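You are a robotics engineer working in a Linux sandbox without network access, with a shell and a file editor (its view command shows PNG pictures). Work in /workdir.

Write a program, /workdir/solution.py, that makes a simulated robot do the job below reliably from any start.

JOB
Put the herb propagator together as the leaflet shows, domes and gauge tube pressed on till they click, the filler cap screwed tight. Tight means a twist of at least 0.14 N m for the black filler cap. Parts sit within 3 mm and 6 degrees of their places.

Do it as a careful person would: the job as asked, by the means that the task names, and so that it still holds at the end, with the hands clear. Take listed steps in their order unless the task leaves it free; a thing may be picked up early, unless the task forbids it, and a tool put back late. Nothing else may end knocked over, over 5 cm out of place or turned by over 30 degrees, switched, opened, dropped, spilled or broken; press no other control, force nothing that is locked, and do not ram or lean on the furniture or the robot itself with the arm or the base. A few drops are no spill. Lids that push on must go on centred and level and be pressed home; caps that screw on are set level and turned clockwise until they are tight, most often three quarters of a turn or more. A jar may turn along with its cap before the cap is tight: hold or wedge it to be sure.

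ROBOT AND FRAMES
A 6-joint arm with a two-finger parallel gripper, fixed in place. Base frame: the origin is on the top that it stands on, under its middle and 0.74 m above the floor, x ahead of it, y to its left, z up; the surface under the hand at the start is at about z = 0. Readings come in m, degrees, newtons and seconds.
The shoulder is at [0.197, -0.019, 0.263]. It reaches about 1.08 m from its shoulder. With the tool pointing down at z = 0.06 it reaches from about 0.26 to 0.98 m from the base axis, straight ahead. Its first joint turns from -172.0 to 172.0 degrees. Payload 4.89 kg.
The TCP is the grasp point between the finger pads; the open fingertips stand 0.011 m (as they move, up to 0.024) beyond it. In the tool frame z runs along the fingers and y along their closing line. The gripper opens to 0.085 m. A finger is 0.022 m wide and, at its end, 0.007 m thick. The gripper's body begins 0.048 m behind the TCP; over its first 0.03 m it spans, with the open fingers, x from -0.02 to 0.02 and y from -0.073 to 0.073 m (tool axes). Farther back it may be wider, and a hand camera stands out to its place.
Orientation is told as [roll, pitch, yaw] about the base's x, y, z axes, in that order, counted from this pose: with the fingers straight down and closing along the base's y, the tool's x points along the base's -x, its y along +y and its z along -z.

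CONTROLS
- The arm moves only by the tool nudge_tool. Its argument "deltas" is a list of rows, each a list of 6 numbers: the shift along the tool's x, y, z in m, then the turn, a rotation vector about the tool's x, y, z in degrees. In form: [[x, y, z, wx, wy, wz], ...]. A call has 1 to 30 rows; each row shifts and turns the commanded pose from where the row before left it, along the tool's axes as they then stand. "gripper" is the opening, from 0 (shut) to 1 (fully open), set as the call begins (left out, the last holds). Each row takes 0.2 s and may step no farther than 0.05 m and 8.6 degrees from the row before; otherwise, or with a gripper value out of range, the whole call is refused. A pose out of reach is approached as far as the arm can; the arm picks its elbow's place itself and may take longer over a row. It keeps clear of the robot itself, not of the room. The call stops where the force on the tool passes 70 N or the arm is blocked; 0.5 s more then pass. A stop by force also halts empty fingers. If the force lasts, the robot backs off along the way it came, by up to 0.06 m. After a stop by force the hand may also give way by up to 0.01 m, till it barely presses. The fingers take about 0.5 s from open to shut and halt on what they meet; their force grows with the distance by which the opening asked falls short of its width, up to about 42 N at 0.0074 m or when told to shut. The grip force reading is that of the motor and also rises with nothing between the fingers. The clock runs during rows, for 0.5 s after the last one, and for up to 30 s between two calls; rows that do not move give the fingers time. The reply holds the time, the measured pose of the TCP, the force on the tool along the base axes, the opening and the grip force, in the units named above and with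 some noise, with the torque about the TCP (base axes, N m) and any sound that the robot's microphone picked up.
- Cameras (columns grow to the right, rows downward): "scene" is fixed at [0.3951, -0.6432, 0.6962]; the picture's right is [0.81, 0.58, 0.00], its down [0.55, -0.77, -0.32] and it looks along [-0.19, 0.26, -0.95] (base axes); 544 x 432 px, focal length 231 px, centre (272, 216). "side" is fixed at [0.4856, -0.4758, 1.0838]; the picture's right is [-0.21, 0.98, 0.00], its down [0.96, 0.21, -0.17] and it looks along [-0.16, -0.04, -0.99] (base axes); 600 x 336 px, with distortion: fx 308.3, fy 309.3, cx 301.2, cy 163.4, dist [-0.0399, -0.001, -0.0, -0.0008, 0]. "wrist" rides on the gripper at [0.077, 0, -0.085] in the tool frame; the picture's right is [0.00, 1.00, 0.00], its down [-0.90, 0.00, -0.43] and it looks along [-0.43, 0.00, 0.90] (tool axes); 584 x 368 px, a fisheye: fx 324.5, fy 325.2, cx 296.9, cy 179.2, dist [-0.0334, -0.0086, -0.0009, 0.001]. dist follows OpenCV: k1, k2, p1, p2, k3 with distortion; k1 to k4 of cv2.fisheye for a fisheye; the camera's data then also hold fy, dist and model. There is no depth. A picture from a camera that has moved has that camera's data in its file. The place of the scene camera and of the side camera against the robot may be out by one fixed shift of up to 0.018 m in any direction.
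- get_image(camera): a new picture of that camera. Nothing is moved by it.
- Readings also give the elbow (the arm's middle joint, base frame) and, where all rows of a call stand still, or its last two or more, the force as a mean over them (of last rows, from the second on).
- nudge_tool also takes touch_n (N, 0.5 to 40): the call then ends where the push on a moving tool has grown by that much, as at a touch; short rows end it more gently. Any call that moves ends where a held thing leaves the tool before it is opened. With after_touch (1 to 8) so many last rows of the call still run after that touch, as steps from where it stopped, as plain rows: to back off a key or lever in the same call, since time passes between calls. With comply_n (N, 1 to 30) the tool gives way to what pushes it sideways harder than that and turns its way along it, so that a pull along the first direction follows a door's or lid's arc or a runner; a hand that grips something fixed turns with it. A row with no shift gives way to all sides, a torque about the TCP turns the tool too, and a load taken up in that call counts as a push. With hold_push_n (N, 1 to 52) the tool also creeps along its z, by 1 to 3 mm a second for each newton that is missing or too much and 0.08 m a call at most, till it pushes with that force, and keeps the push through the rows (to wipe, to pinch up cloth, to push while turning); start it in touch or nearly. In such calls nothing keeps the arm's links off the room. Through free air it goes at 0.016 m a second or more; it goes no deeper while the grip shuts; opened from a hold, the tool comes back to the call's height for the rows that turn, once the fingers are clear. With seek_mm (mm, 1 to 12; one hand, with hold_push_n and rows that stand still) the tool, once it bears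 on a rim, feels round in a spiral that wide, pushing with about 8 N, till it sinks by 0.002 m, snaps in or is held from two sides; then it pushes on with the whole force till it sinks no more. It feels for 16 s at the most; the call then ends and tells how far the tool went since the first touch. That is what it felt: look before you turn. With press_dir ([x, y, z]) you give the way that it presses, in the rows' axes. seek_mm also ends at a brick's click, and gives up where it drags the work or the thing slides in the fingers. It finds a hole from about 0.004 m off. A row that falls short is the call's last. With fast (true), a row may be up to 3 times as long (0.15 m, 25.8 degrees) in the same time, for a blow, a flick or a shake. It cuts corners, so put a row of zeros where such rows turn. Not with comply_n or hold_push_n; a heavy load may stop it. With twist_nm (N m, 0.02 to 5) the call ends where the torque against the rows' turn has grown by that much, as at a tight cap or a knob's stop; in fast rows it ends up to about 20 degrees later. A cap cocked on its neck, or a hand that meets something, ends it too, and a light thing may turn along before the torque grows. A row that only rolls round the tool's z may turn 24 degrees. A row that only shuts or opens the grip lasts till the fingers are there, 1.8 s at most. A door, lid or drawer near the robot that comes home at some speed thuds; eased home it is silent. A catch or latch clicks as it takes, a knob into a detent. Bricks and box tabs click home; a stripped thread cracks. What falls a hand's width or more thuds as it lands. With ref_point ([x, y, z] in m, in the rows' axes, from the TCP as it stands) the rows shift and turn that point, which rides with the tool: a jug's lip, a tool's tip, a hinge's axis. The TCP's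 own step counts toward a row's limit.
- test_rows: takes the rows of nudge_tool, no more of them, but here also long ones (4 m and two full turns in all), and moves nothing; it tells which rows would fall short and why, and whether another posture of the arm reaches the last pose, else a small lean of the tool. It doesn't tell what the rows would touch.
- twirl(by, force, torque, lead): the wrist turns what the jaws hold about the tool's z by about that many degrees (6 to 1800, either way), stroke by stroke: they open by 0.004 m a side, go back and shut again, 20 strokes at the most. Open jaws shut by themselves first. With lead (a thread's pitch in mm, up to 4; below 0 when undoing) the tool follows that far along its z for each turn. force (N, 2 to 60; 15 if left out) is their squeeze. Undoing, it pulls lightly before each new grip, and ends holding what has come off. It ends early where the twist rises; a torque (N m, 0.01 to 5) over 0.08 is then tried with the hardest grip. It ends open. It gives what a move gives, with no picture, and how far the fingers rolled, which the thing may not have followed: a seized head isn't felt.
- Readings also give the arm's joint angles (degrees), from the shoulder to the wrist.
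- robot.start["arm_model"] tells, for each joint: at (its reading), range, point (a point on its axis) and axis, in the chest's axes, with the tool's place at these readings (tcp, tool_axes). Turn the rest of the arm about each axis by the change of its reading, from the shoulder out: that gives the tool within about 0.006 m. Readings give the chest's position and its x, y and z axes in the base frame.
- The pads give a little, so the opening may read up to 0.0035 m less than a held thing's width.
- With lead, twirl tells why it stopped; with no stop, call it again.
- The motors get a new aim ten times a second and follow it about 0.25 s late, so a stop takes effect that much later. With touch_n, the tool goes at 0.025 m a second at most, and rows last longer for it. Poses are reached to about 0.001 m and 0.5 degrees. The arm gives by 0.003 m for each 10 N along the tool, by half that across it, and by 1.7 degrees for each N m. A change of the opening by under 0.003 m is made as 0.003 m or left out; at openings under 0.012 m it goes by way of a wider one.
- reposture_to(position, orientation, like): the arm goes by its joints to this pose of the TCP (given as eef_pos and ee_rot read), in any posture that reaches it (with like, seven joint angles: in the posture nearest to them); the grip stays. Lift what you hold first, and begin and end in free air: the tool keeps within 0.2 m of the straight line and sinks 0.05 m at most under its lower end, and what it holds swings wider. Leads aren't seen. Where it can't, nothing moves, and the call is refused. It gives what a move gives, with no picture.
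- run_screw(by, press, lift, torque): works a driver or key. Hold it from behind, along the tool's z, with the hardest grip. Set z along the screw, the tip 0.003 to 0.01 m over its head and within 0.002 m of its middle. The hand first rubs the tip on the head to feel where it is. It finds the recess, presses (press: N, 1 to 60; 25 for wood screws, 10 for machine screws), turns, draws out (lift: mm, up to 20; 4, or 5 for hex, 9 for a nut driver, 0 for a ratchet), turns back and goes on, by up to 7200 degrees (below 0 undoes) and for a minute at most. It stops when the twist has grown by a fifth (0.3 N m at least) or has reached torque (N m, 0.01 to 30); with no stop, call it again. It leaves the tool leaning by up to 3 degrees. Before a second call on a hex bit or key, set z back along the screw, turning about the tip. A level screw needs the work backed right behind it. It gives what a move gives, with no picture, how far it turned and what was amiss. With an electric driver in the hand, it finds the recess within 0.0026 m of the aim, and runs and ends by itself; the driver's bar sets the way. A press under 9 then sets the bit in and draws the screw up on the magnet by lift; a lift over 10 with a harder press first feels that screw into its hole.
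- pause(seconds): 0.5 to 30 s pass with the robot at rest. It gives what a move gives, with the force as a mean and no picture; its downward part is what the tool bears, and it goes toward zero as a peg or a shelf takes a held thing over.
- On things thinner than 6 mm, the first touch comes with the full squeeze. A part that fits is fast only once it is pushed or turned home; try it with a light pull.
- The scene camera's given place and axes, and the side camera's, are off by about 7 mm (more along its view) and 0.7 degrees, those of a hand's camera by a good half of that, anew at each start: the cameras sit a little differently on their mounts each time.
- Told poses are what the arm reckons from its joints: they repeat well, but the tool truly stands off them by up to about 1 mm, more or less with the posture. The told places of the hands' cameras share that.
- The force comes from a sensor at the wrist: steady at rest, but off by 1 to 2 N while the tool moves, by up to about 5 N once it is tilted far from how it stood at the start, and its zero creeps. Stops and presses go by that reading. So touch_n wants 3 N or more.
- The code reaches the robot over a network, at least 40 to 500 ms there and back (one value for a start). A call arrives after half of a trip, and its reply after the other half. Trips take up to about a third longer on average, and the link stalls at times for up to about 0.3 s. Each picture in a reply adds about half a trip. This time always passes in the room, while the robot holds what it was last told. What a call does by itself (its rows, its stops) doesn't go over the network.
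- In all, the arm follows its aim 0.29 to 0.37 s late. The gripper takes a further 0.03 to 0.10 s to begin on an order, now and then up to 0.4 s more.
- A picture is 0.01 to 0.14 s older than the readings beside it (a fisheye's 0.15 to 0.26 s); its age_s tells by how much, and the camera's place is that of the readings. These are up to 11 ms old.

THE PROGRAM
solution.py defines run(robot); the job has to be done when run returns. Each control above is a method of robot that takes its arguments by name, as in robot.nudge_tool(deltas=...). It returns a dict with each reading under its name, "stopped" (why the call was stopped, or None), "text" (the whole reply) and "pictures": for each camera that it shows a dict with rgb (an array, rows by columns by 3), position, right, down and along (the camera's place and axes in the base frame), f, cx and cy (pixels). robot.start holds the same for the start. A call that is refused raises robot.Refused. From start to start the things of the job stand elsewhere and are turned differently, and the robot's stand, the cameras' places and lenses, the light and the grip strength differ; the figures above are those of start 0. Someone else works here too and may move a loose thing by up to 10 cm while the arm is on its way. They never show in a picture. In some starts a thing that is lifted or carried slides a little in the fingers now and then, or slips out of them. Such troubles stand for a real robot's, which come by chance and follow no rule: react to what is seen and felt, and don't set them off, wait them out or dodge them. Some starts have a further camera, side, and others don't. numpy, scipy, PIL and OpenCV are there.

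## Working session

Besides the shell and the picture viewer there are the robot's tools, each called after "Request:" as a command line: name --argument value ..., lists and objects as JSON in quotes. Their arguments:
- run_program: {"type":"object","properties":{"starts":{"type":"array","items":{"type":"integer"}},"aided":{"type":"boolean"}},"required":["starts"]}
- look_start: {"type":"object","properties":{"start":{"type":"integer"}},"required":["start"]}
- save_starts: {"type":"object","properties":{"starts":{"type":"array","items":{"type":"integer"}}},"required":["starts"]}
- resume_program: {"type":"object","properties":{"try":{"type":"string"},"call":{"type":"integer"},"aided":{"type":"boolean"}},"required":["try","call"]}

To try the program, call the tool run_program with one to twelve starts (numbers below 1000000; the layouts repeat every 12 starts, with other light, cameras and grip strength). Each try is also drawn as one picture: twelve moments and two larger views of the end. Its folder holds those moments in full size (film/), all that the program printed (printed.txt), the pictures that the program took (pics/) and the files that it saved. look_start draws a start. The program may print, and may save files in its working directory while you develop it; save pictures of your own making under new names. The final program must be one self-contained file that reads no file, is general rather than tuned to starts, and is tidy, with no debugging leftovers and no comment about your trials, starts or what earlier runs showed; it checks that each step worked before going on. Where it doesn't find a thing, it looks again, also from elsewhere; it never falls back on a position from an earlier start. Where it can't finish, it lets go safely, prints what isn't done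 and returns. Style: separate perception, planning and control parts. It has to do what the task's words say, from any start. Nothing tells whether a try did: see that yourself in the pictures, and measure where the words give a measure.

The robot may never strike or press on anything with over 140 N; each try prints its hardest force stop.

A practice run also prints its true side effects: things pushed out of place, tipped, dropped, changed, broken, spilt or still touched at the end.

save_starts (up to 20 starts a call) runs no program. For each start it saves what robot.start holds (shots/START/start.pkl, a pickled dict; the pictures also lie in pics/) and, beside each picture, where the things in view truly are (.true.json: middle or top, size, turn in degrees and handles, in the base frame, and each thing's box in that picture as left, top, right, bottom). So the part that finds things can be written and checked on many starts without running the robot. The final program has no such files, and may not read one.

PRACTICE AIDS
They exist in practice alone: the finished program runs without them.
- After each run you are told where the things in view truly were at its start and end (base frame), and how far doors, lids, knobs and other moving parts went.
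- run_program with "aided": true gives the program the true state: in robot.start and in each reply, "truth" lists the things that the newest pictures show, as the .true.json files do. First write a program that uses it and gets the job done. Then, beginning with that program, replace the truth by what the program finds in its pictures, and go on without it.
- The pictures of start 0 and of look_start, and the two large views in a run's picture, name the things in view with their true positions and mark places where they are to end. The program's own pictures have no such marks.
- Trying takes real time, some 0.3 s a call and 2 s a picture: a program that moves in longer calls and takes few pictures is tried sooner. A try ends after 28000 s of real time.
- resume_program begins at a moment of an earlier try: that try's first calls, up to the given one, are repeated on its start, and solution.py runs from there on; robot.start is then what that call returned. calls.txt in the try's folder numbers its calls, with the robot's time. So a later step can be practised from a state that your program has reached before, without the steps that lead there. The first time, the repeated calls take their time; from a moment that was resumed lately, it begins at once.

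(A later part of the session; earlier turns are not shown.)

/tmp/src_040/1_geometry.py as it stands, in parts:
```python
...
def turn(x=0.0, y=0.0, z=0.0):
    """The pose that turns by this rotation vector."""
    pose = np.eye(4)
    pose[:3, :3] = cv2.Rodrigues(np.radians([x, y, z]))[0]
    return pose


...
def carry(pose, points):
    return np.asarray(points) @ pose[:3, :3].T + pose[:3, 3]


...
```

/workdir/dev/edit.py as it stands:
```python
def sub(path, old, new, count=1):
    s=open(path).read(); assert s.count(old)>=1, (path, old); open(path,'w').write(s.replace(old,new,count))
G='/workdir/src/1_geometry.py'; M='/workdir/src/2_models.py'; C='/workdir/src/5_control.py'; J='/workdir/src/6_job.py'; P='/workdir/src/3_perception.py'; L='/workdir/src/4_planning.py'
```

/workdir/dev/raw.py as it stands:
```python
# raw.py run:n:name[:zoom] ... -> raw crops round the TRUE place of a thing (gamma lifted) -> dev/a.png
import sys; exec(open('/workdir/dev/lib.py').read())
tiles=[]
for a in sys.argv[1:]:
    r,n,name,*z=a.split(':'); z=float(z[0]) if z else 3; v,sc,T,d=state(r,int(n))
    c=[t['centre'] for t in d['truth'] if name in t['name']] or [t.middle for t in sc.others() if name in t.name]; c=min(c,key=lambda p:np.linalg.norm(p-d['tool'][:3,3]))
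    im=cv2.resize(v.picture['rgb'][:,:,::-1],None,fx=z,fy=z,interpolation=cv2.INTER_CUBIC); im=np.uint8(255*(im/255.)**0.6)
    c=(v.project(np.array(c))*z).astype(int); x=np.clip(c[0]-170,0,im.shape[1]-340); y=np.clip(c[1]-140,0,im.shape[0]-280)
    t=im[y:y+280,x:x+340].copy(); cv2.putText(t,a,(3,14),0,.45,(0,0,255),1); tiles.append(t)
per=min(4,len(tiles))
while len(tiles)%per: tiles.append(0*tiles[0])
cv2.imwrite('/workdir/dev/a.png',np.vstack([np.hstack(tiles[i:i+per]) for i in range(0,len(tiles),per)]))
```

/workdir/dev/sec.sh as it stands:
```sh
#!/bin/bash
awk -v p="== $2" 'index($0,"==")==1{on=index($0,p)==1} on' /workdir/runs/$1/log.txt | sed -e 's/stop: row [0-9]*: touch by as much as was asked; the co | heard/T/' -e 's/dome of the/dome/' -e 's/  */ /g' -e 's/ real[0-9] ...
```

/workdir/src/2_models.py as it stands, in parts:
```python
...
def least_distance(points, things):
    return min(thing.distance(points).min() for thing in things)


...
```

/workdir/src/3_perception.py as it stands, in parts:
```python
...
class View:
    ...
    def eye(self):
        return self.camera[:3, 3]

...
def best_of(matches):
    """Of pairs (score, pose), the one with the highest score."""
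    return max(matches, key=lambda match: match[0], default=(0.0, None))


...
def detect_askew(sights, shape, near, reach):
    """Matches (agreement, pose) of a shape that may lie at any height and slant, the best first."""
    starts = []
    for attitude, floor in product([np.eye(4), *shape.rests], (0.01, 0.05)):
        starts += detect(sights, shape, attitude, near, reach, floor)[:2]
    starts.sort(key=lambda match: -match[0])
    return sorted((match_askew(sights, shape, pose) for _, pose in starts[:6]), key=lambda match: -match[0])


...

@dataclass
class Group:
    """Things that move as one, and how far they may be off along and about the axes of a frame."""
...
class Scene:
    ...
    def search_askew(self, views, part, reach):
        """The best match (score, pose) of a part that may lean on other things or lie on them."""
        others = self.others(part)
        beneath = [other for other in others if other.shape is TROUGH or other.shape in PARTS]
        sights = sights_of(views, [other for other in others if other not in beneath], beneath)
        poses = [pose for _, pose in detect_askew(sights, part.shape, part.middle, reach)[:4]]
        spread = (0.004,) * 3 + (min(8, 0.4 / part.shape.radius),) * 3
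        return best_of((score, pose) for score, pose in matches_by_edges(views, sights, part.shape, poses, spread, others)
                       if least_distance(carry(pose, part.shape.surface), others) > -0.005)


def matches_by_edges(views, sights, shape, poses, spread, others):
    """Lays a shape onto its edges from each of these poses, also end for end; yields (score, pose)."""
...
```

Request:
run_program --starts '[0,1,2,3,5,6,7,9]' --aided true

```text
start 0: the program ran to its end; ended at 664 s after 344 calls; force stops 0; side effects: none; picture: runs/043_start0/film.png
truly, at the start (base frame, m): green herb trough middle [0.265, -0.516, 0.035], turned 87.0 degrees; felt wick bar middle [0.228, -0.814, 0.009], turned 167.0 degrees; red float middle [0.124, -0.383, 0.034], turned 24.0 degrees; cream pot deck middle [0.117, -0.559, 0.01], turned 90.0 degrees; orange basil pot middle [0.008, -0.771, 0.033], turned 15.0 degrees; yellow thyme pot middle [0.285, -0.979, 0.033], turned 28.0 degrees; blue mint pot middle [0.462, -0.504, 0.033], turned -136.0 degrees; clear dome middle [0.195, -0.145, 0.031], turned 65.0 degrees; clear dome middle [0.455, -0.356, 0.031], turned -132.0 degrees; clear dome middle [0.262, -0.253, 0.031], turned -21.0 degrees; clear gauge tube middle [0.156, -0.321, 0.013], turned 154.0 degrees; black filler cap middle [0.32, -0.159, 0.008], turned 34.0 degrees; herb propagator leaflet middle [-0.065, -0.505, 0.133], turned 92.0 degrees
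truly, at the end (base frame, m): green herb trough middle [0.265, -0.516, 0.035], turned 87.0 degrees; felt wick bar middle [0.271, -0.557, 0.045], turned 103.0 degrees; red float middle [0.271, -0.38, 0.04], turned -93.0 degrees; cream pot deck middle [0.42, -0.68, 0.01], turned 46.0 degrees; orange basil pot middle [0.008, -0.771, 0.033], turned 15.0 degrees; yellow thyme pot middle [0.285, -0.979, 0.033], turned 28.0 degrees; blue mint pot middle [0.462, -0.504, 0.033], turned -136.0 degrees; clear dome middle [0.195, -0.145, 0.031], turned 65.0 degrees; clear dome middle [0.455, -0.356, 0.031], turned -132.0 degrees; clear dome middle [0.262, -0.253, 0.031], turned -21.0 degrees; clear gauge tube middle [0.156, -0.321, 0.013], turned 154.0 degrees; black filler cap middle [0.32, -0.159, 0.008], turned 34.0 degrees
wick bar: dropped
wick bar: it is not to be seen
wick bar: lost
wick bar: lost
wick bar: lost
wick bar: lost
float: dropped
pot deck: it is no longer where it was
pot deck: dropped
pot deck: it met something above its seat
pot deck: it met something above its seat
pot deck: it met something above its seat
pot deck: it does not go into its seat
Stopped: the pot deck could not be fitted. Not done: pot deck, gauge tube, filler cap, orange pot, yellow pot, blue pot, dome of the orange pot, dome of the yellow pot, dome of the blue pot.

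start 1: the program ran to its end; ended at 1504 s after 866 calls; force stops 0; side effects: none; picture: runs/043_start1/film.png
truly, at the start (base frame, m): green herb trough middle [0.569, -0.219, 0.035], turned 179.0 degrees; felt wick bar middle [0.874, -0.411, 0.009], turned -84.0 degrees; red float middle [0.247, -0.036, 0.034], turned 143.0 degrees; cream pot deck middle [0.594, -0.361, 0.01], turned -9.0 degrees; orange basil pot middle [0.736, 0.019, 0.033], turned 166.0 degrees; yellow thyme pot middle [0.583, -0.036, 0.033], turned 55.0 degrees; blue mint pot middle [0.808, -0.243, 0.033], turned -23.0 degrees; clear dome middle [0.303, -0.215, 0.031], turned 91.0 degrees; clear dome middle [0.204, -0.202, 0.031], turned -34.0 degrees; clear dome middle [0.176, -0.371, 0.031], turned 80.0 degrees; clear gauge tube middle [0.342, -0.333, 0.013], turned -75.0 degrees; black filler cap middle [0.328, -0.137, 0.008], turned -74.0 degrees
truly, at the end (base frame, m): green herb trough middle [0.57, -0.219, 0.035], turned 179.0 degrees; felt wick bar middle [0.57, -0.22, 0.015], turned -1.0 degrees; red float middle [0.434, -0.217, 0.04], turned -109.0 degrees; cream pot deck middle [0.541, -0.219, 0.056], turned 179.0 degrees; orange basil pot middle [0.641, -0.221, 0.058], turned 150.0 degrees; yellow thyme pot middle [0.57, -0.221, 0.058], turned 36.0 degrees; blue mint pot middle [0.498, -0.219, 0.058], turned 100.0 degrees; clear dome middle [0.641, -0.221, 0.103], turned -2.0 degrees; clear dome middle [0.57, -0.221, 0.103], turned 104.0 degrees; clear dome middle [0.498, -0.219, 0.103], turned 130.0 degrees; clear gauge tube middle [0.435, -0.217, 0.076], turned -129.0 degrees; black filler cap middle [0.709, -0.222, 0.065], turned 101.0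 degrees; herb propagator leaflet middle [0.52, -0.563, 0.133], turned -180.0 degrees
wick bar: it is no longer where it was
wick bar: dropped
float: dropped
pot deck: dropped
gauge tube: dropped
filler cap: dropped
orange pot: dropped
yellow pot: dropped
blue pot: dropped
blue pot: there is no place to put it down
blue pot: there is no place to put it down
dome of the orange pot: dropped
dome of the yellow pot: dropped
dome of the blue pot: dropped
The propagator is put together.

start 2: the program ran to its end; ended at 1740 s after 941 calls; force stops 0; side effects: none; picture: runs/043_start2/film.png
truly, at the start (base frame, m): green herb trough middle [0.145, 0.555, 0.035], turned 88.0 degrees; felt wick bar middle [-0.041, 0.275, 0.009], turned 102.0 degrees; red float middle [0.093, 0.773, 0.034], turned 158.0 degrees; cream pot deck middle [0.006, 0.531, 0.01], turned 80.0 degrees; orange basil pot middle [0.183, 0.298, 0.033], turned 104.0 degrees; yellow thyme pot middle [0.247, 0.161, 0.033], turned -100.0 degrees; blue mint pot middle [0.314, 0.408, 0.033], turned 93.0 degrees; clear dome middle [0.012, 0.804, 0.031], turned 168.0 degrees; clear dome middle [0.248, 0.696, 0.031], turned 177.0 degrees; clear dome middle [0.3, 0.601, 0.031], turned 100.0 degrees; clear gauge tube middle [0.092, 0.945, 0.013], turned -1.0 degrees; black filler cap middle [0.277, 0.777, 0.008], turned -114.0 degrees
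truly, at the end (base frame, m): green herb trough middle [0.143, 0.555, 0.035], turned 88.0 degrees; felt wick bar middle [0.144, 0.555, 0.015], turned 88.0 degrees; red float middle [0.148, 0.69, 0.04], turned -22.0 degrees; cream pot deck middle [0.145, 0.584, 0.056], turned 88.0 degrees; orange basil pot middle [0.142, 0.484, 0.058], turned 47.0 degrees; yellow thyme pot middle [0.145, 0.557, 0.058], turned -50.0 degrees; blue mint pot middle [0.147, 0.627, 0.058], turned 40.0 degrees; clear dome middle [0.142, 0.484, 0.103], turned 32.0 degrees; clear dome middle [0.147, 0.627, 0.103], turned 158.0 degrees; clear dome middle [0.145, 0.557, 0.103], turned 101.0 degrees; clear gauge tube middle [0.149, 0.691, 0.076], turned -94.0 degrees; black filler cap middle [0.139, 0.415, 0.065], turned 6.0 degrees; herb propagator leaflet middle [-0.211, 0.619, 0.133], turned 91.0 degrees
wick bar: dropped
float: dropped
pot deck: dropped
gauge tube: dropped
filler cap: dropped
orange pot: dropped
yellow pot: dropped
blue pot: dropped
dome of the orange pot: dropped
dome of the yellow pot: dropped
dome of the yellow pot: it does not click
dome of the blue pot: dropped
The propagator is put together.

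start 3: the program ran to its end; ended at 1626 s after 937 calls; force stops 0; side effects: none; picture: runs/043_start3/film.png
truly, at the start (base frame, m): green herb trough middle [0.395, -0.462, 0.035], turned 172.0 degrees; felt wick bar middle [0.276, -0.853, 0.009], turned -163.0 degrees; red float middle [0.342, -0.167, 0.034], turned -95.0 degrees; cream pot deck middle [0.133, -0.387, 0.01], turned -83.0 degrees; orange basil pot middle [0.154, -0.707, 0.033], turned -4.0 degrees; yellow thyme pot middle [0.376, -0.715, 0.033], turned -101.0 degrees; blue mint pot middle [0.311, -0.604, 0.033], turned 123.0 degrees; clear dome middle [0.3, -0.073, 0.031], turned 144.0 degrees; clear dome middle [0.482, -0.321, 0.031], turned -126.0 degrees; clear dome middle [0.382, -0.306, 0.031], turned 120.0 degrees; clear gauge tube middle [0.283, -0.183, 0.013], turned -6.0 degrees; black filler cap middle [0.244, -0.323, 0.008], turned 35.0 degrees; herb propagator leaflet middle [-0.064, -0.47, 0.133], turned 90.0 degrees
truly, at the end (base frame, m): green herb trough middle [0.395, -0.462, 0.035], turned 172.0 degrees; felt wick bar middle [0.394, -0.462, 0.015], turned -8.0 degrees; red float middle [0.261, -0.442, 0.04], turned -137.0 degrees; cream pot deck middle [0.367, -0.458, 0.056], turned 172.0 degrees; orange basil pot middle [0.467, -0.471, 0.058], turned -63.0 degrees; yellow thyme pot middle [0.396, -0.462, 0.058], turned -2.0 degrees; blue mint pot middle [0.324, -0.453, 0.058], turned 117.0 degrees; clear dome middle [0.324, -0.453, 0.103], turned 103.0 degrees; clear dome middle [0.396, -0.462, 0.103], turned 106.0 degrees; clear dome middle [0.467, -0.471, 0.103], turned -148.0 degrees; clear gauge tube middle [0.262, -0.443, 0.076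], turned 55.0 degrees; black filler cap middle [0.534, -0.481, 0.065], turned -162.0 degrees; herb propagator leaflet middle [-0.064, -0.47, 0.133], turned 90.0 degrees
wick bar: dropped
float: dropped
pot deck: the arm stopped on its way (stopped in row 6: the held thing left the tool; the commanded pose is now the measured one)
gauge tube: dropped
filler cap: dropped
orange pot: dropped
yellow pot: dropped
blue pot: dropped
dome of the orange pot: dropped
dome of the orange pot: the arm stopped on its way (stopped in row 5: the held thing left the tool; the commanded pose is now the measured one)
dome of the orange pot: it met something above its seat
dome of the yellow pot: dropped
dome of the blue pot: dropped
dome of the blue pot: the arm stopped on its way (stopped in row 7: the held thing left the tool; the commanded pose is now the measured one)
The propagator is put together.

start 5: the program ran to its end; ended at 1324 s after 829 calls; force stops 0; side effects: none; picture: runs/043_start5/film.png
truly, at the start (base frame, m): green herb trough middle [0.4, -0.625, 0.035], turned 148.0 degrees; felt wick bar middle [0.058, -0.869, 0.009], turned 38.0 degrees; red float middle [0.348, -0.427, 0.034], turned -82.0 degrees; cream pot deck middle [0.127, -0.522, 0.01], turned -103.0 degrees; orange basil pot middle [0.347, -0.818, 0.033], turned -28.0 degrees; yellow thyme pot middle [0.459, -0.928, 0.033], turned 46.0 degrees; blue mint pot middle [0.247, -0.879, 0.033], turned -38.0 degrees; clear dome middle [0.146, -0.289, 0.031], turned -43.0 degrees; clear dome middle [0.446, -0.415, 0.031], turned -172.0 degrees; clear dome middle [0.429, -0.326, 0.031], turned 107.0 degrees; clear gauge tube middle [0.49, -0.135, 0.013], turned 23.0 degrees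; black filler cap middle [0.237, -0.404, 0.008], turned -18.0 degrees
truly, at the end (base frame, m): green herb trough middle [0.401, -0.624, 0.035], turned 148.0 degrees; felt wick bar middle [0.401, -0.625, 0.015], turned 148.0 degrees; red float middle [0.284, -0.556, 0.034], turned -43.0 degrees; cream pot deck middle [0.377, -0.61, 0.056], turned 148.0 degrees; orange basil pot middle [0.463, -0.664, 0.058], turned -130.0 degrees; yellow thyme pot middle [0.401, -0.625, 0.058], turned -125.0 degrees; blue mint pot middle [0.341, -0.587, 0.058], turned 26.0 degrees; clear dome middle [0.341, -0.587, 0.103], turned -23.0 degrees; clear dome middle [0.401, -0.625, 0.103], turned 165.0 degrees; clear dome middle [0.463, -0.664, 0.103], turned 105.0 degrees; clear gauge tube middle [0.286, -0.554, 0.076], turned -17.0 degrees; black filler cap middle [0.519, -0.698, 0.065], turned 95.0 degrees; herb propagator leaflet middle [-0.063, -0.483, 0.133], turned 89.0 degrees
wick bar: dropped
float: dropped
float: it is not to be seen
float: lost
float: lost
float: lost
float: lost
pot deck: the arm stopped on its way (stopped in row 7: the held thing left the tool; the commanded pose is now the measured one)
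gauge tube: dropped
filler cap: dropped
orange pot: dropped
yellow pot: dropped
blue pot: dropped
blue pot: the arm stopped on its way (stopped in row 5: the held thing left the tool; the commanded pose is now the measured one)
dome of the orange pot: dropped
dome of the yellow pot: dropped
dome of the blue pot: the arm stopped on its way (stopped in row 7: the held thing left the tool; the commanded pose is now the measured one)
The propagator is put together.

start 6: the program ran to its end; ended at 1660 s after 828 calls; force stops 0; side effects: gr dome0 on the floor; picture: runs/043_start6/film.png
truly, at the start (base frame, m): green herb trough middle [0.548, -0.108, 0.035], turned -152.0 degrees; felt wick bar middle [0.778, -0.499, 0.009], turned 82.0 degrees; red float middle [0.3, -0.383, 0.034], turned -127.0 degrees; cream pot deck middle [0.572, -0.34, 0.01], turned -170.0 degrees; orange basil pot middle [0.921, -0.357, 0.033], turned 12.0 degrees; yellow thyme pot middle [0.778, -0.105, 0.033], turned 14.0 degrees; blue mint pot middle [0.897, -0.207, 0.033], turned 112.0 degrees; clear dome middle [0.284, -0.104, 0.031], turned 15.0 degrees; clear dome middle [0.24, -0.297, 0.031], turned -153.0 degrees; clear dome middle [0.142, -0.276, 0.031], turned -44.0 degrees; clear gauge tube middle [0.38, -0.301, 0.013], turned 74.0 degrees; black filler cap middle [0.201, -0.122, 0.008], turned -73.0 degrees; herb propagator leaflet middle [0.52, -0.564, 0.133], turned -180.0 degrees
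truly, at the end (base frame, m): green herb trough middle [0.547, -0.109, 0.035], turned -152.0 degrees; felt wick bar middle [0.548, -0.109, 0.015], turned -152.0 degrees; red float middle [0.427, -0.171, 0.04], turned -134.0 degrees; cream pot deck middle [0.523, -0.122, 0.056], turned -152.0 degrees; orange basil pot middle [0.613, -0.076, 0.058], turned -165.0 degrees; yellow thyme pot middle [0.549, -0.108, 0.058], turned 32.0 degrees; blue mint pot middle [0.486, -0.142, 0.058], turned 62.0 degrees; clear dome middle [0.18, 0.202, -0.713], turned 57.0 degrees; clear dome middle [0.549, -0.108, 0.103], turned -104.0 degrees; clear dome middle [0.486, -0.142, 0.103], turned 35.0 degrees; clear gauge tube middle [0.429, -0.172, 0.076], turned -31.0 degrees; black filler cap middle [0.671, -0.043, 0.065], turned 75.0 degrees; herb propagator leaflet middle [0.52, -0.564, 0.133], turned -180.0 degrees
wick bar: dropped
float: dropped
pot deck: dropped
gauge tube: dropped
filler cap: dropped
orange pot: dropped
yellow pot: dropped
blue pot: dropped
dome of the orange pot: dropped
dome of the orange pot: it is not to be seen
dome of the orange pot: lost
dome of the orange pot: lost
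dome of the orange pot: lost
dome of the orange pot: lost
dome of the yellow pot: dropped
dome of the blue pot: dropped
The propagator is put together.

start 7: the program ran to its end; ended at 1878 s after 831 calls; force stops 0; side effects: none; picture: runs/043_start7/film.png
truly, at the start (base frame, m): green herb trough middle [0.259, -0.523, 0.035], turned 91.0 degrees; felt wick bar middle [0.053, -0.847, 0.009], turned -61.0 degrees; red float middle [0.2, -0.296, 0.034], turned -106.0 degrees; cream pot deck middle [0.14, -0.52, 0.01], turned 90.0 degrees; orange basil pot middle [0.368, -0.585, 0.033], turned 84.0 degrees; yellow thyme pot middle [0.168, -0.86, 0.033], turned 111.0 degrees; blue mint pot middle [0.418, -0.852, 0.033], turned -3.0 degrees; clear dome middle [0.293, -0.247, 0.031], turned -136.0 degrees; clear dome middle [0.185, -0.171, 0.031], turned 118.0 degrees; clear dome middle [0.437, -0.393, 0.031], turned -146.0 degrees; clear gauge tube middle [0.524, -0.408, 0.013], turned -104.0 degrees; black filler cap middle [0.109, -0.306, 0.008], turned 169.0 degrees; herb propagator leaflet middle [-0.048, -0.51, 0.133], turned 96.0 degrees
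truly, at the end (base frame, m): green herb trough middle [0.259, -0.523, 0.035], turned 91.0 degrees; felt wick bar middle [0.259, -0.523, 0.015], turned -89.0 degrees; red float middle [0.256, -0.387, 0.04], turned -5.0 degrees; cream pot deck middle [0.259, -0.495, 0.056], turned 91.0 degrees; orange basil pot middle [0.26, -0.596, 0.058], turned -34.0 degrees; yellow thyme pot middle [0.26, -0.524, 0.058], turned 160.0 degrees; blue mint pot middle [0.354, -0.495, 0.025], turned -42.0 degrees; clear dome middle [0.26, -0.596, 0.103], turned -153.0 degrees; clear dome middle [0.185, -0.171, 0.031], turned 118.0 degrees; clear dome middle [0.26, -0.524, 0.103], turned 76.0 degrees; clear gauge tube middle [0.257, -0.389, 0.076], turned 137.0 degrees; black filler cap middle [0.262, -0.663, 0.065], turned 2.0 degrees; herb propagator leaflet middle [-0.048, -0.51, 0.133], turned 96.0 degrees
wick bar: dropped
float: dropped
pot deck: dropped
gauge tube: dropped
filler cap: dropped
orange pot: dropped
yellow pot: dropped
blue pot: dropped
blue pot: it cannot be gripped where it lies
blue pot: it cannot be gripped where it lies
blue pot: it cannot be gripped where it lies
blue pot: it cannot be gripped where it lies
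blue pot: it cannot be gripped where it lies
dome of the orange pot: dropped
dome of the yellow pot: dropped
The propagator is put together.

start 9: the program ran to its end; ended at 1697 s after 928 calls; force stops 0; side effects: none; picture: runs/043_start9/film.png
truly, at the start (base frame, m): green herb trough middle [0.285, -0.52, 0.035], turned 90.0 degrees; felt wick bar middle [0.048, -0.813, 0.009], turned -167.0 degrees; red float middle [0.173, -0.3, 0.034], turned -130.0 degrees; cream pot deck middle [0.163, -0.594, 0.01], turned 91.0 degrees; orange basil pot middle [0.425, -0.513, 0.033], turned 91.0 degrees; yellow thyme pot middle [0.44, -0.632, 0.033], turned -140.0 degrees; blue mint pot middle [0.288, -0.762, 0.033], turned -110.0 degrees; clear dome middle [0.424, -0.278, 0.031], turned 111.0 degrees; clear dome middle [0.143, -0.386, 0.031], turned -14.0 degrees; clear dome middle [0.403, -0.382, 0.031], turned -104.0 degrees; clear gauge tube middle [0.257, -0.06, 0.013], turned 94.0 degrees; black filler cap middle [0.303, -0.227, 0.008], turned 175.0 degrees
truly, at the end (base frame, m): green herb trough middle [0.285, -0.52, 0.035], turned 90.0 degrees; felt wick bar middle [0.285, -0.52, 0.015], turned -90.0 degrees; red float middle [0.285, -0.384, 0.04], turned -81.0 degrees; cream pot deck middle [0.284, -0.491, 0.056], turned 90.0 degrees; orange basil pot middle [0.284, -0.592, 0.058], turned 9.0 degrees; yellow thyme pot middle [0.285, -0.519, 0.058], turned 157.0 degrees; blue mint pot middle [0.285, -0.448, 0.058], turned -122.0 degrees; clear dome middle [0.285, -0.448, 0.103], turned 103.0 degrees; clear dome middle [0.284, -0.592, 0.103], turned 27.0 degrees; clear dome middle [0.285, -0.519, 0.103], turned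 30.0 degrees; clear gauge tube middle [0.284, -0.384, 0.076], turned 57.0 degrees; black filler cap middle [0.285, -0.66, 0.065], turned -112.0 degrees; herb propagator leaflet middle [-0.064, -0.52, 0.133], turned 90.0 degrees
wick bar: dropped
wick bar: it is no longer where it was
float: dropped
pot deck: dropped
pot deck: the trough is no longer where it was
gauge tube: dropped
filler cap: dropped
orange pot: dropped
yellow pot: dropped
blue pot: dropped
dome of the orange pot: dropped
dome of the yellow pot: dropped
dome of the blue pot: dropped
The propagator is put together.
```

```bash
cd /workdir; dev/sec.sh 043_start0 wick | awk '/LANDED/{on=1} on' | head -22; dev/sec.sh 043_start5 float | awk '/LANDED/{on=1} on' | head -22;  dev/sec.sh 043_start7 "blue pot" | awk '/LANDED/{on=1} on' | head -60 | grep -v " fit "; grep -h SHOVE runs/043*/log.txt
```

```text
!!! LANDED wick bar off1 z48 tilt 25
!!! wick bar: dropped
 look 13 (264.9 -539.2 123.9 | h90.0 lean0.1) call 45 t92
 search wick bar 0.12 (672.8 -758.4 0.0 | h136.3 lean0.0) err[406.8 -199.4 -38.8] tilt25 0.5s
 look 14 (237.1 -508.9 204.5 | h119.8 lean0.1) call 48 t95
 search wick bar 0.00 (255.5 -556.9 0.0 | h-0.7 lean0.0) err[-10.5 2.1 -38.8] tilt25 0.4s
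 look 15 (265.7 -472.6 264.8 | h89.8 lean0.2) call 51 t99
 search wick bar 0.00 (257.8 -557.5 0.0 | h-0.7 lean0.0) err[-8.2 1.5 -38.8] tilt25 0.2s
 look 16 (246.4 -558.1 124.3 | h179.9 lean0.3) call 54 t104
 search wick bar 0.00 (258.5 -559.8 0.0 | h-1.4 lean0.0) err[-7.5 -0.8 -38.8] tilt25 0.2s
 look 17 (216.0 -529.3 204.4 | h149.9 lean0.1) call 57 t107
 look 18 (265.2 -501.6 203.9 | h90.0 lean0.1) call 60 t111
 look 19 (314.3 -529.7 203.9 | h29.9 lean0.2) call 63 t115
 search wick bar 0.00 (266.3 -557.1 0.0 | h0.4 lean0.0) err[0.3 1.9 -38.8] tilt25 1.1s
 askew wick bar 3 0.53 (260.4 -561.0 44.9 | h100.1 lean39.1) err[-0.7 1.2 4.1] tilt25 9.9s
 look 20 (264.8 -515.4 370.0 | h-37.4 lean0.1) call 66 t127
 look 21 (264.9 -515.4 369.6 | h52.8 lean0.1) call 69 t132
 look 22 (265.1 -515.3 370.0 | h142.7 lean0.2) call 72 t137
 look 23 (265.2 -515.3 369.9 | h-127.3 lean0.2) call 75 t141
 search wick bar 0.40 (317.4 176.6 0.0 | h-2.5 lean0.0) err[51.4 735.6 -38.8] tilt25 9.5s
 look 24 (563.7 -485.2 369.7 | h-99.8 lean0.3) call 78 t151
 look 25 (563.7 -485.4 369.5 | h170.1 lean0.2) call 81 t156
!!! LANDED float off40 z43 tilt 23
!!! float: dropped
 look 27 (297.8 -504.2 148.0 | h120.0 lean0.1) call 101 t166
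 search float 0.00 (305.0 -531.6 0.0 | h0.0 lean0.0) err[20.0 22.4 -10.0] tilt23 0.4s
 look 28 (306.6 -463.4 227.5 | h90.1 lean0.2) call 104 t168
 search float 0.00 (302.6 -518.7 0.0 | h-0.0 lean0.0) err[17.6 35.3 -10.0] tilt23 0.2s
 look 29 (264.0 -445.7 288.2 | h120.1 lean0.1) call 107 t170
 search float 0.00 (292.7 -521.5 0.0 | h0.0 lean0.0) err[7.7 32.5 -10.0] tilt23 0.2s
 look 30 (323.3 -511.2 147.8 | h30.2 lean0.3) call 110 t174
 search float 0.00 (306.6 -521.4 0.0 | h0.0 lean0.0) err[21.6 32.6 -10.0] tilt23 0.2s
 look 31 (355.8 -491.4 227.4 | h29.8 lean0.1) call 113 t176
 look 32 (307.2 -463.4 227.8 | h90.0 lean0.1) call 116 t179
 look 33 (257.8 -491.7 227.6 | h149.9 lean0.2) call 119 t182
 search float 0.00 (307.5 -521.5 0.0 | h-0.0 lean0.0) err[22.5 32.5 -10.0] tilt23 1.5s
 askew float 3 0.49 (291.4 -549.4 10.0 | h4.2 lean29.1) err[1.6 19.9 -4.2] tilt23 6.9s
 look 34 (394.8 -614.8 369.9 | h-117.6 lean0.2) call 122 t190
 look 35 (394.8 -614.9 369.8 | h152.4 lean0.1) call 125 t194
 look 36 (394.8 -615.1 369.7 | h62.6 lean0.1) call 128 t197
 look 37 (394.6 -615.0 369.5 | h-27.6 lean0.2) call 131 t201
 search float 0.00 None 0.9s
 look 38 (572.6 -477.8 369.4 | h-9.2 lean0.2) call 134 t204
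 look 39 (572.5 -477.7 369.3 | h81.0 lean0.3) call 137 t208
!!! LANDED blue pot off258 z26 tilt 76
!!! blue pot: dropped
 look 148 (360.1 -730.1 148.4 | h90.1 lean0.1) call 592 t1275
 search blue pot 0.00 (359.2 -747.5 0.0 | h-0.0 lean0.0) err[19.2 -256.5 7.0] tilt76 0.4s
 look 149 (332.2 -699.1 228.3 | h120.1 lean0.1) call 595 t1278
 search blue pot 0.00 (358.0 -748.0 0.0 | h0.0 lean0.0) err[18.0 -257.0 7.0] tilt76 0.6s
 look 150 (360.1 -662.8 287.9 | h90.1 lean0.2) call 598 t1282
 search blue pot 0.00 (360.5 -747.7 0.0 | h-0.0 lean0.0) err[20.5 -256.7 7.0] tilt76 0.5s
 look 151 (341.9 -748.0 148.2 | h180.0 lean0.2) call 601 t1287
 search blue pot 0.53 (352.2 -487.0 59.1 | h39.4 lean34.0) err[-2.1 -7.7 5.7] tilt76 1.6s
 look 152 (303.2 -748.6 227.7 | h180.0 lean0.2) call 604 t1291
 look 153 (332.2 -699.4 228.4 | h119.8 lean0.1) call 607 t1295
 look 154 (388.4 -699.7 227.8 | h59.8 lean0.1) call 610 t1299
 search blue pot 0.00 (359.3 -748.7 0.0 | h0.0 lean0.0) err[19.3 -257.7 7.0] tilt76 0.9s
 askew blue pot 3 0.00 None 0.2s
 look 155 (260.1 -517.0 370.1 | h-37.8 lean0.1) call 613 t1305
 look 156 (260.2 -517.0 369.8 | h52.2 lean0.2) call 616 t1310
 look 157 (260.3 -517.0 370.0 | h142.1 lean0.2) call 619 t1315
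 look 158 (260.4 -517.1 369.6 | h-128.1 lean0.3) call 622 t1320
 search blue pot 0.79 (332.7 -520.6 17.1 | h76.1 lean75.4) err[0.3 1.5 -0.6] tilt76 5.0s
 look 159 (324.1 -498.4 140.2 | h-149.9 lean0.2) call 625 t1327
 search blue pot 0.70 (332.8 -520.5 17.1 | h76.2 lean75.4) err[0.5 1.5 -0.6] tilt76 1.9s
 look 160 (324.1 -498.4 140.3 | h-149.9 lean0.2) call 628 t1331
 look 161 (331.6 -473.2 140.3 | h120.0 lean0.1) call 631 t1336
 look 162 (356.3 -479.8 140.3 | h30.2 lean0.1) call 634 t1341
 search blue pot 0.67 (331.8 -520.4 17.1 | h76.2 lean75.4) err[-0.5 1.6 -0.6] tilt76 1.8s
 askew blue pot 3 0.69 (331.8 -520.6 17.8 | h76.1 lean75.8) err[-0.5 1.4 -0.1] tilt76 12.0s
!!! SHOVE None 55.5s
!!! blue pot: it cannot be gripped where it lies
 look 163 (356.2 -479.6 140.7 | h30.2 lean0.1) call 638 t1379
 search blue pot 0.63 (331.5 -520.2 17.1 | h75.8 lean75.4) err[-0.7 1.8 -0.6] tilt76 1.0s
 look 164 (355.3 -480.2 140.7 | h30.2 lean0.1) call 641 t1382
 look 165 (330.3 -472.9 140.3 | h119.9 lean0.2) call 644 t1388
 look 166 (322.7 -498.1 140.7 | h-150.0 lean0.2) call 647 t1393
 search blue pot 0.67 (331.9 -520.4 17.1 | h76.1 lean75.4) err[-0.5 1.6 -0.6] tilt76 1.1s
 askew blue pot 3 0.68 (331.9 -520.6 18.1 | h107.1 lean75.9) err[-0.4 1.5 0.1] tilt76 13.0s
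!!! SHOVE None 45.1s
!!! blue pot: it cannot be gripped where it lies
 look 167 (320.6 -488.4 140.7 | h180.0 lean0.4) call 651 t1431
 search blue pot 0.70 (332.0 -520.6 17.1 | h75.2 lean75.4) err[0.1 1.2 -0.6] tilt76 1.3s
 look 168 (321.2 -489.2 140.8 | h180.0 lean0.4) call 654 t1434
 look 169 (339.5 -470.9 140.5 | h90.1 lean0.3) call 657 t1440
 look 170 (358.6 -489.4 140.1 | h0.1 lean0.2) call 660 t1444
 search blue pot 0.67 (331.6 -520.4 17.1 | h75.6 lean75.4) err[-0.4 1.5 -0.6] tilt76 1.0s
 askew blue pot 3 0.69 (331.9 -520.5 18.2 | h78.2 lean75.6) err[-0.3 1.5 0.4] tilt76 5.7s
!!! SHOVE None 48.1s
!!! blue pot: it cannot be gripped where it lies
 look 171 (355.6 -479.6 140.2 | h29.8 lean0.2) call 664 t1483
 search blue pot 0.65 (331.6 -520.5 17.1 | h75.9 lean75.4) err[-0.6 1.5 -0.6] tilt76 0.9s
 look 172 (355.7 -479.6 140.3 | h29.8 lean0.2) call 667 t1486
 look 173 (329.7 -472.7 140.3 | h119.8 lean0.2) call 670 t1492
 look 174 (322.5 -498.0 140.2 | h-150.0 lean0.2) call 673 t1497
 search blue pot 0.68 (331.9 -520.5 17.1 | h76.0 lean75.4) err[-0.4 1.4 -0.6] tilt76 0.8s
 askew blue pot 3 0.68 (331.9 -520.7 17.9 | h74.8 lean75.9) err[-0.4 1.3 -0.1] tilt76 6.4s
!!! SHOVE None 38.9s
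!!! blue pot: it cannot be gripped where it lies
 look 175 (320.4 -488.9 140.7 | h-180.0 lean0.1) call 677 t1535
 search blue pot 0.68 (332.1 -520.4 17.1 | h75.2 lean75.4) err[0.2 1.4 -0.6] tilt76 0.8s
!!! SHOVE None 55.5s
!!! SHOVE None 45.1s
!!! SHOVE None 48.1s
!!! SHOVE None 38.9s
!!! SHOVE None 35.4s
```

```bash
cd /workdir; python3 dev/raw.py 043_start0:17:wick:1.1 043_start0:18:wick:1.1 043_start0:19:wick:1.1 043_start0:13:wick:0.9 043_start5:31:float:3 043_start5:32:float:3 043_start5:33:float:3 043_start5:27:float:2 043_start7:159:blue:1.5 043_start7:161:blue:1.5 043_start7:162:blue:1.5 043_start7:156:blue:2
```

```text
(no output)
```

View /workdir/dev/a.png

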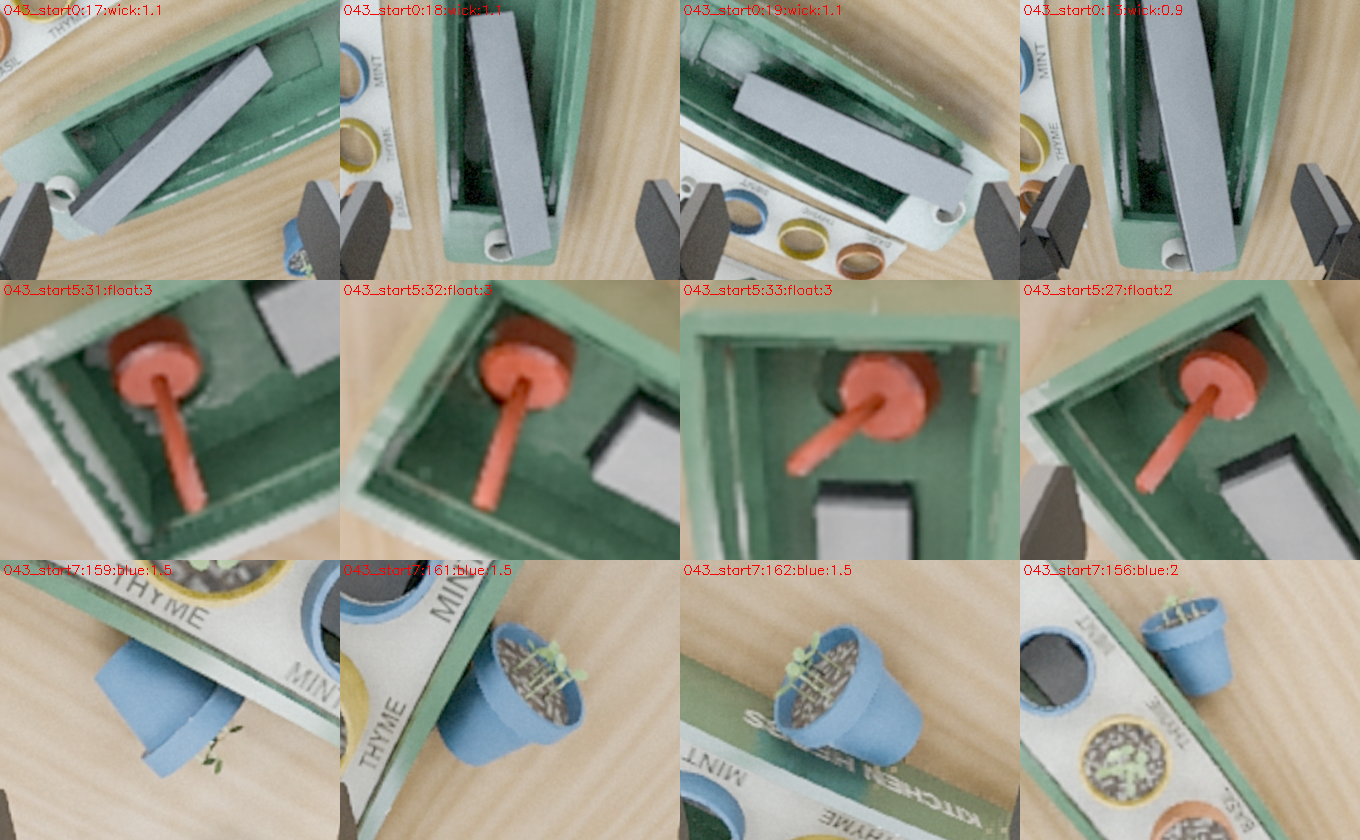

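```bash
cd /workdir; for d in runs/043*; do grep -B1 " askew " $d/log.txt | grep -v '^--' | paste - - | sed -e 's/  */ /g' -e 's/dome of the/dome/g' | sed -E 's/\([^)]*lean([0-9]*)[^)]*\)/l\1/g; s/ [0-9.]+s//g; s/search //; s/askew [a-z ]*//' | awk -v s=${d##*_start} '{print s, $0}'; done | awk '{a=0; for(i=1;i<=NF;i++) if($i ~ /^[01]\.[0-9][0-9]$/){ if(!a){a=$i} else {b=$i; break}}; if (b>a+0.04 || a<0.62) print}' | cut -c1-150
```

```text
0  wick bar 0.00 l0 err[0.3 1.9 -38.8] tilt25	 3 0.53 l39 err[-0.7 1.2 4.1] tilt25
1  pot deck 0.13 l0 err[-3.2 8.0 -39.5] tilt17	 3 0.76 l17 err[0.0 -0.2 0.3] tilt17
1  filler cap 0.00 l0 err[10.0 11.3 -61.0] tilt40	 3 0.61 l43 err[0.5 -0.2 0.3] tilt40
1  dome orange pot 0.69 l51 err[1.3 -0.4 -0.7] tilt114	 3 0.85 l64 err[0.4 -0.5 0.6] tilt114
1  dome orange pot 0.64 l51 err[-1.6 -0.5 -0.7] tilt111	 3 0.83 l69 err[-0.5 -0.5 0.4] tilt111
2  wick bar 0.00 l0 err[-6.6 -3.0 -55.8] tilt0	 3 0.69 l3 err[1.0 -0.6 0.4] tilt0
2  gauge tube 0.82 l89 err[0.9 -0.3 -1.0] tilt90	 3 0.91 l89 err[0.9 -0.1 0.5] tilt90
3  gauge tube 0.84 l89 err[0.9 0.0 -0.7] tilt90	 3 0.92 l89 err[0.6 0.3 0.8] tilt90
3  filler cap 0.00 l0 err[-31.0 -22.7 -55.0] tilt167	 3 0.71 l19 err[0.3 0.3 0.7] tilt167
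3  blue pot 0.69 l75 err[1.1 0.8 -0.8] tilt76	 3 0.74 l76 err[1.1 1.0 0.4] tilt76
3  dome blue pot 0.71 l88 err[-0.1 0.4 -0.1] tilt92	 3 0.77 l88 err[0.1 0.6 1.3] tilt92
5  float 0.00 l0 err[22.5 32.5 -10.0] tilt23	 3 0.49 l29 err[1.6 19.9 -4.2] tilt23
5  gauge tube 0.78 l0 err[-0.3 -0.1 0.0] tilt0	 3 0.83 l0 err[-0.2 -0.2 0.7] tilt0
5  filler cap 0.00 l0 err[15.1 -1.7 -59.0] tilt30	 3 0.72 l32 err[-0.5 0.2 0.5] tilt30
6  dome orange pot 0.00 l0 err[288.5 182.4 0.0] tilt0	 3 0.00 None
6  dome orange pot 0.07 l88 err[-280.4 -323.4 -4.1] tilt0	 3 0.23 l53 err[-476.8 -361.0 -10.5] tilt0
6  dome orange pot 0.16 l88 err[-294.2 -364.3 -4.1] tilt0	 3 0.19 l63 err[-324.9 -325.5 62.5] tilt0
7  wick bar 0.17 l0 err[-8.8 -3.1 -54.8] tilt4	 3 0.72 l1 err[0.4 1.3 -0.4] tilt4
7  gauge tube 0.85 l90 err[0.6 1.5 -0.7] tilt90	 3 0.91 l90 err[0.7 1.3 0.3] tilt90
7  filler cap 0.75 l89 err[-0.1 1.4 -0.6] tilt90	 3 0.82 l88 err[0.5 1.4 0.6] tilt90
7  yellow pot 0.61 l75 err[0.5 0.9 -0.6] tilt76	 3 0.63 l76 err[0.6 1.0 -0.1] tilt76
7  blue pot 0.00 l0 err[19.3 -257.7 7.0] tilt76	 3 0.00 None
7  dome yellow pot 0.52 l88 err[-1.1 2.5 1.9] tilt114	 3 0.77 l66 err[0.4 1.8 1.0] tilt114
9  wick bar 0.74 l0 err[-0.4 -0.6 -2.8] tilt9	 3 0.87 l10 err[0.8 -0.4 -0.1] tilt9
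9  float 0.58 l77 err[3.5 -1.1 -4.7] tilt90	 3 0.86 l89 err[1.5 -0.2 -0.1] tilt90
9  float 0.58 l77 err[4.1 -0.8 -4.7] tilt90	 3 0.87 l89 err[1.5 -0.2 0.3] tilt90
9  pot deck 0.13 l0 err[-2.9 -7.2 -26.5] tilt42	 3 0.77 l42 err[1.5 -0.4 0.1] tilt42
9  filler cap 0.66 l89 err[0.8 0.1 -2.3] tilt90	 3 0.83 l89 err[1.2 0.7 0.2] tilt90
9  dome yellow pot 0.68 l51 err[0.6 0.5 -0.7] tilt114	 3 0.81 l65 err[1.0 0.5 1.1] tilt114
```

```bash
cd /workdir; grep -h LANDED runs/*/log.txt | sed -e 's/dome of the [a-z]* pot/dome/; s/[a-z]* pot off/pot off/' | awk '{z=$(NF-2); sub("z","",z); if (z+0<36) print $3, $NF}' | sort | uniq -c | awk '{a[$2]=a[$2] " " $3 "x" $1} END{for(k in a) print k, a[k]}'
echo "[('043_start0',17,'wick bar',3),('043_start5',31,'float',3)]" > dev/cases.txt
PYTHONPATH=dev python3 - <<'E'
from edit import *
sub(P,'''    for attitude, floor in product([np.eye(4), *shape.rests], (0.01, 0.05)):
''','''    for attitude, floor in product([turn(y=slant) for slant in (0, 25, 50)] + shape.rests, (0.01, 0.05)):
''')
sub(P,'''        spread = (0.004,) * 3 + (min(8, 0.4 / part.shape.radius),) * 3
        return best_of((score, pose) for score, pose in matches_by_edges(views, sights, part.shape, poses, spread, others)
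                       if least_distance(carry(pose, part.shape.surface), others) > -0.005)
''','''        best, rolls = (0.0, None), [turn(x=roll) for roll in (0, 15, -15, 30, -30)]
        for _ in range(2):
            matches = matches_by_edges(views, sights, part.shape, poses, any_way(part.shape), others)
            best = best_of([best] + [(score, pose) for score, pose in matches
                                     if least_distance(carry(pose, part.shape.surface), others) > -0.005])
            poses = [best[1] @ roll for roll in rolls] if best[0] else []
        return best
''')
sub(P,'''@dataclass
class Guess:''','''def any_way(shape):
    """The spread of a thing that may be off a little in every way."""
    return (0.004,) * 3 + (min(8, 0.4 / shape.radius),) * 3


@dataclass
class Guess:''')
E
python3 dev/ask.py
```

```text
wick  0x11 180x1 2x1 9x1 90x2
gauge  89x1 90x11
pot  0x19 146x2 23x1 76x23
filler  0x1 180x5 90x3
dome  0x18 111x1 112x1 114x1 115x1 92x7
float  0x7 103x3 90x6
0 039_start0 dome of the yellow pot flat 0.00 [ -1.9  -4.4 -77. ] askew 0.36 [-16.2   8.    3.7] lean 46/29 1+8s
1 039_start1 pot deck flat 0.37 [ 16.2  -8.3 -38.5] askew 0.75 [-0.  -0.9  0.6] lean 17/17 4+30s
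2 039_start2 pot deck flat 0.44 [  5.5   2.3 -15.5] askew 0.76 [0.9 0.4 0.5] lean 23/23 4+29s
3 039_start3 pot deck flat 0.00 [ -6.7   9.6 -56.5] askew 0.71 [ 0.1  0.  -0.1] lean 0/0 2+22s
4 039_start5 float flat 0.00 [11.3 40.1 -9. ] askew 0.71 [-0.2 -0.2  1.9] lean 13/14 1+6s
5 039_start5 pot deck flat 0.16 [-99.3  25.2 -56.5] askew 0.77 [ 0.5  0.7 -0.3] lean 0/0 4+33s
6 039_start7 wick bar flat 0.28 [ 10.9   5.2 -54.8] askew 0.81 [ 0.9  1.5 -0.9] lean 1/4 1+12s
7 039_start9 blue pot flat 0.00 [ -0.6  64.2 -50. ] askew 0.71 [ 1.3  0.3 -0.6] lean 101/100 1+13s
8 043_start0 wick bar flat 0.00 [  0.3   1.9 -38.8] askew 0.59 [ 0.1  0.2 -1.3] lean 19/25 1+12s
9 043_start5 float flat 0.00 [ 22.5  32.5 -10. ] askew 0.71 [-0.2  0.3 -0.2] lean 23/23 0+5s
```

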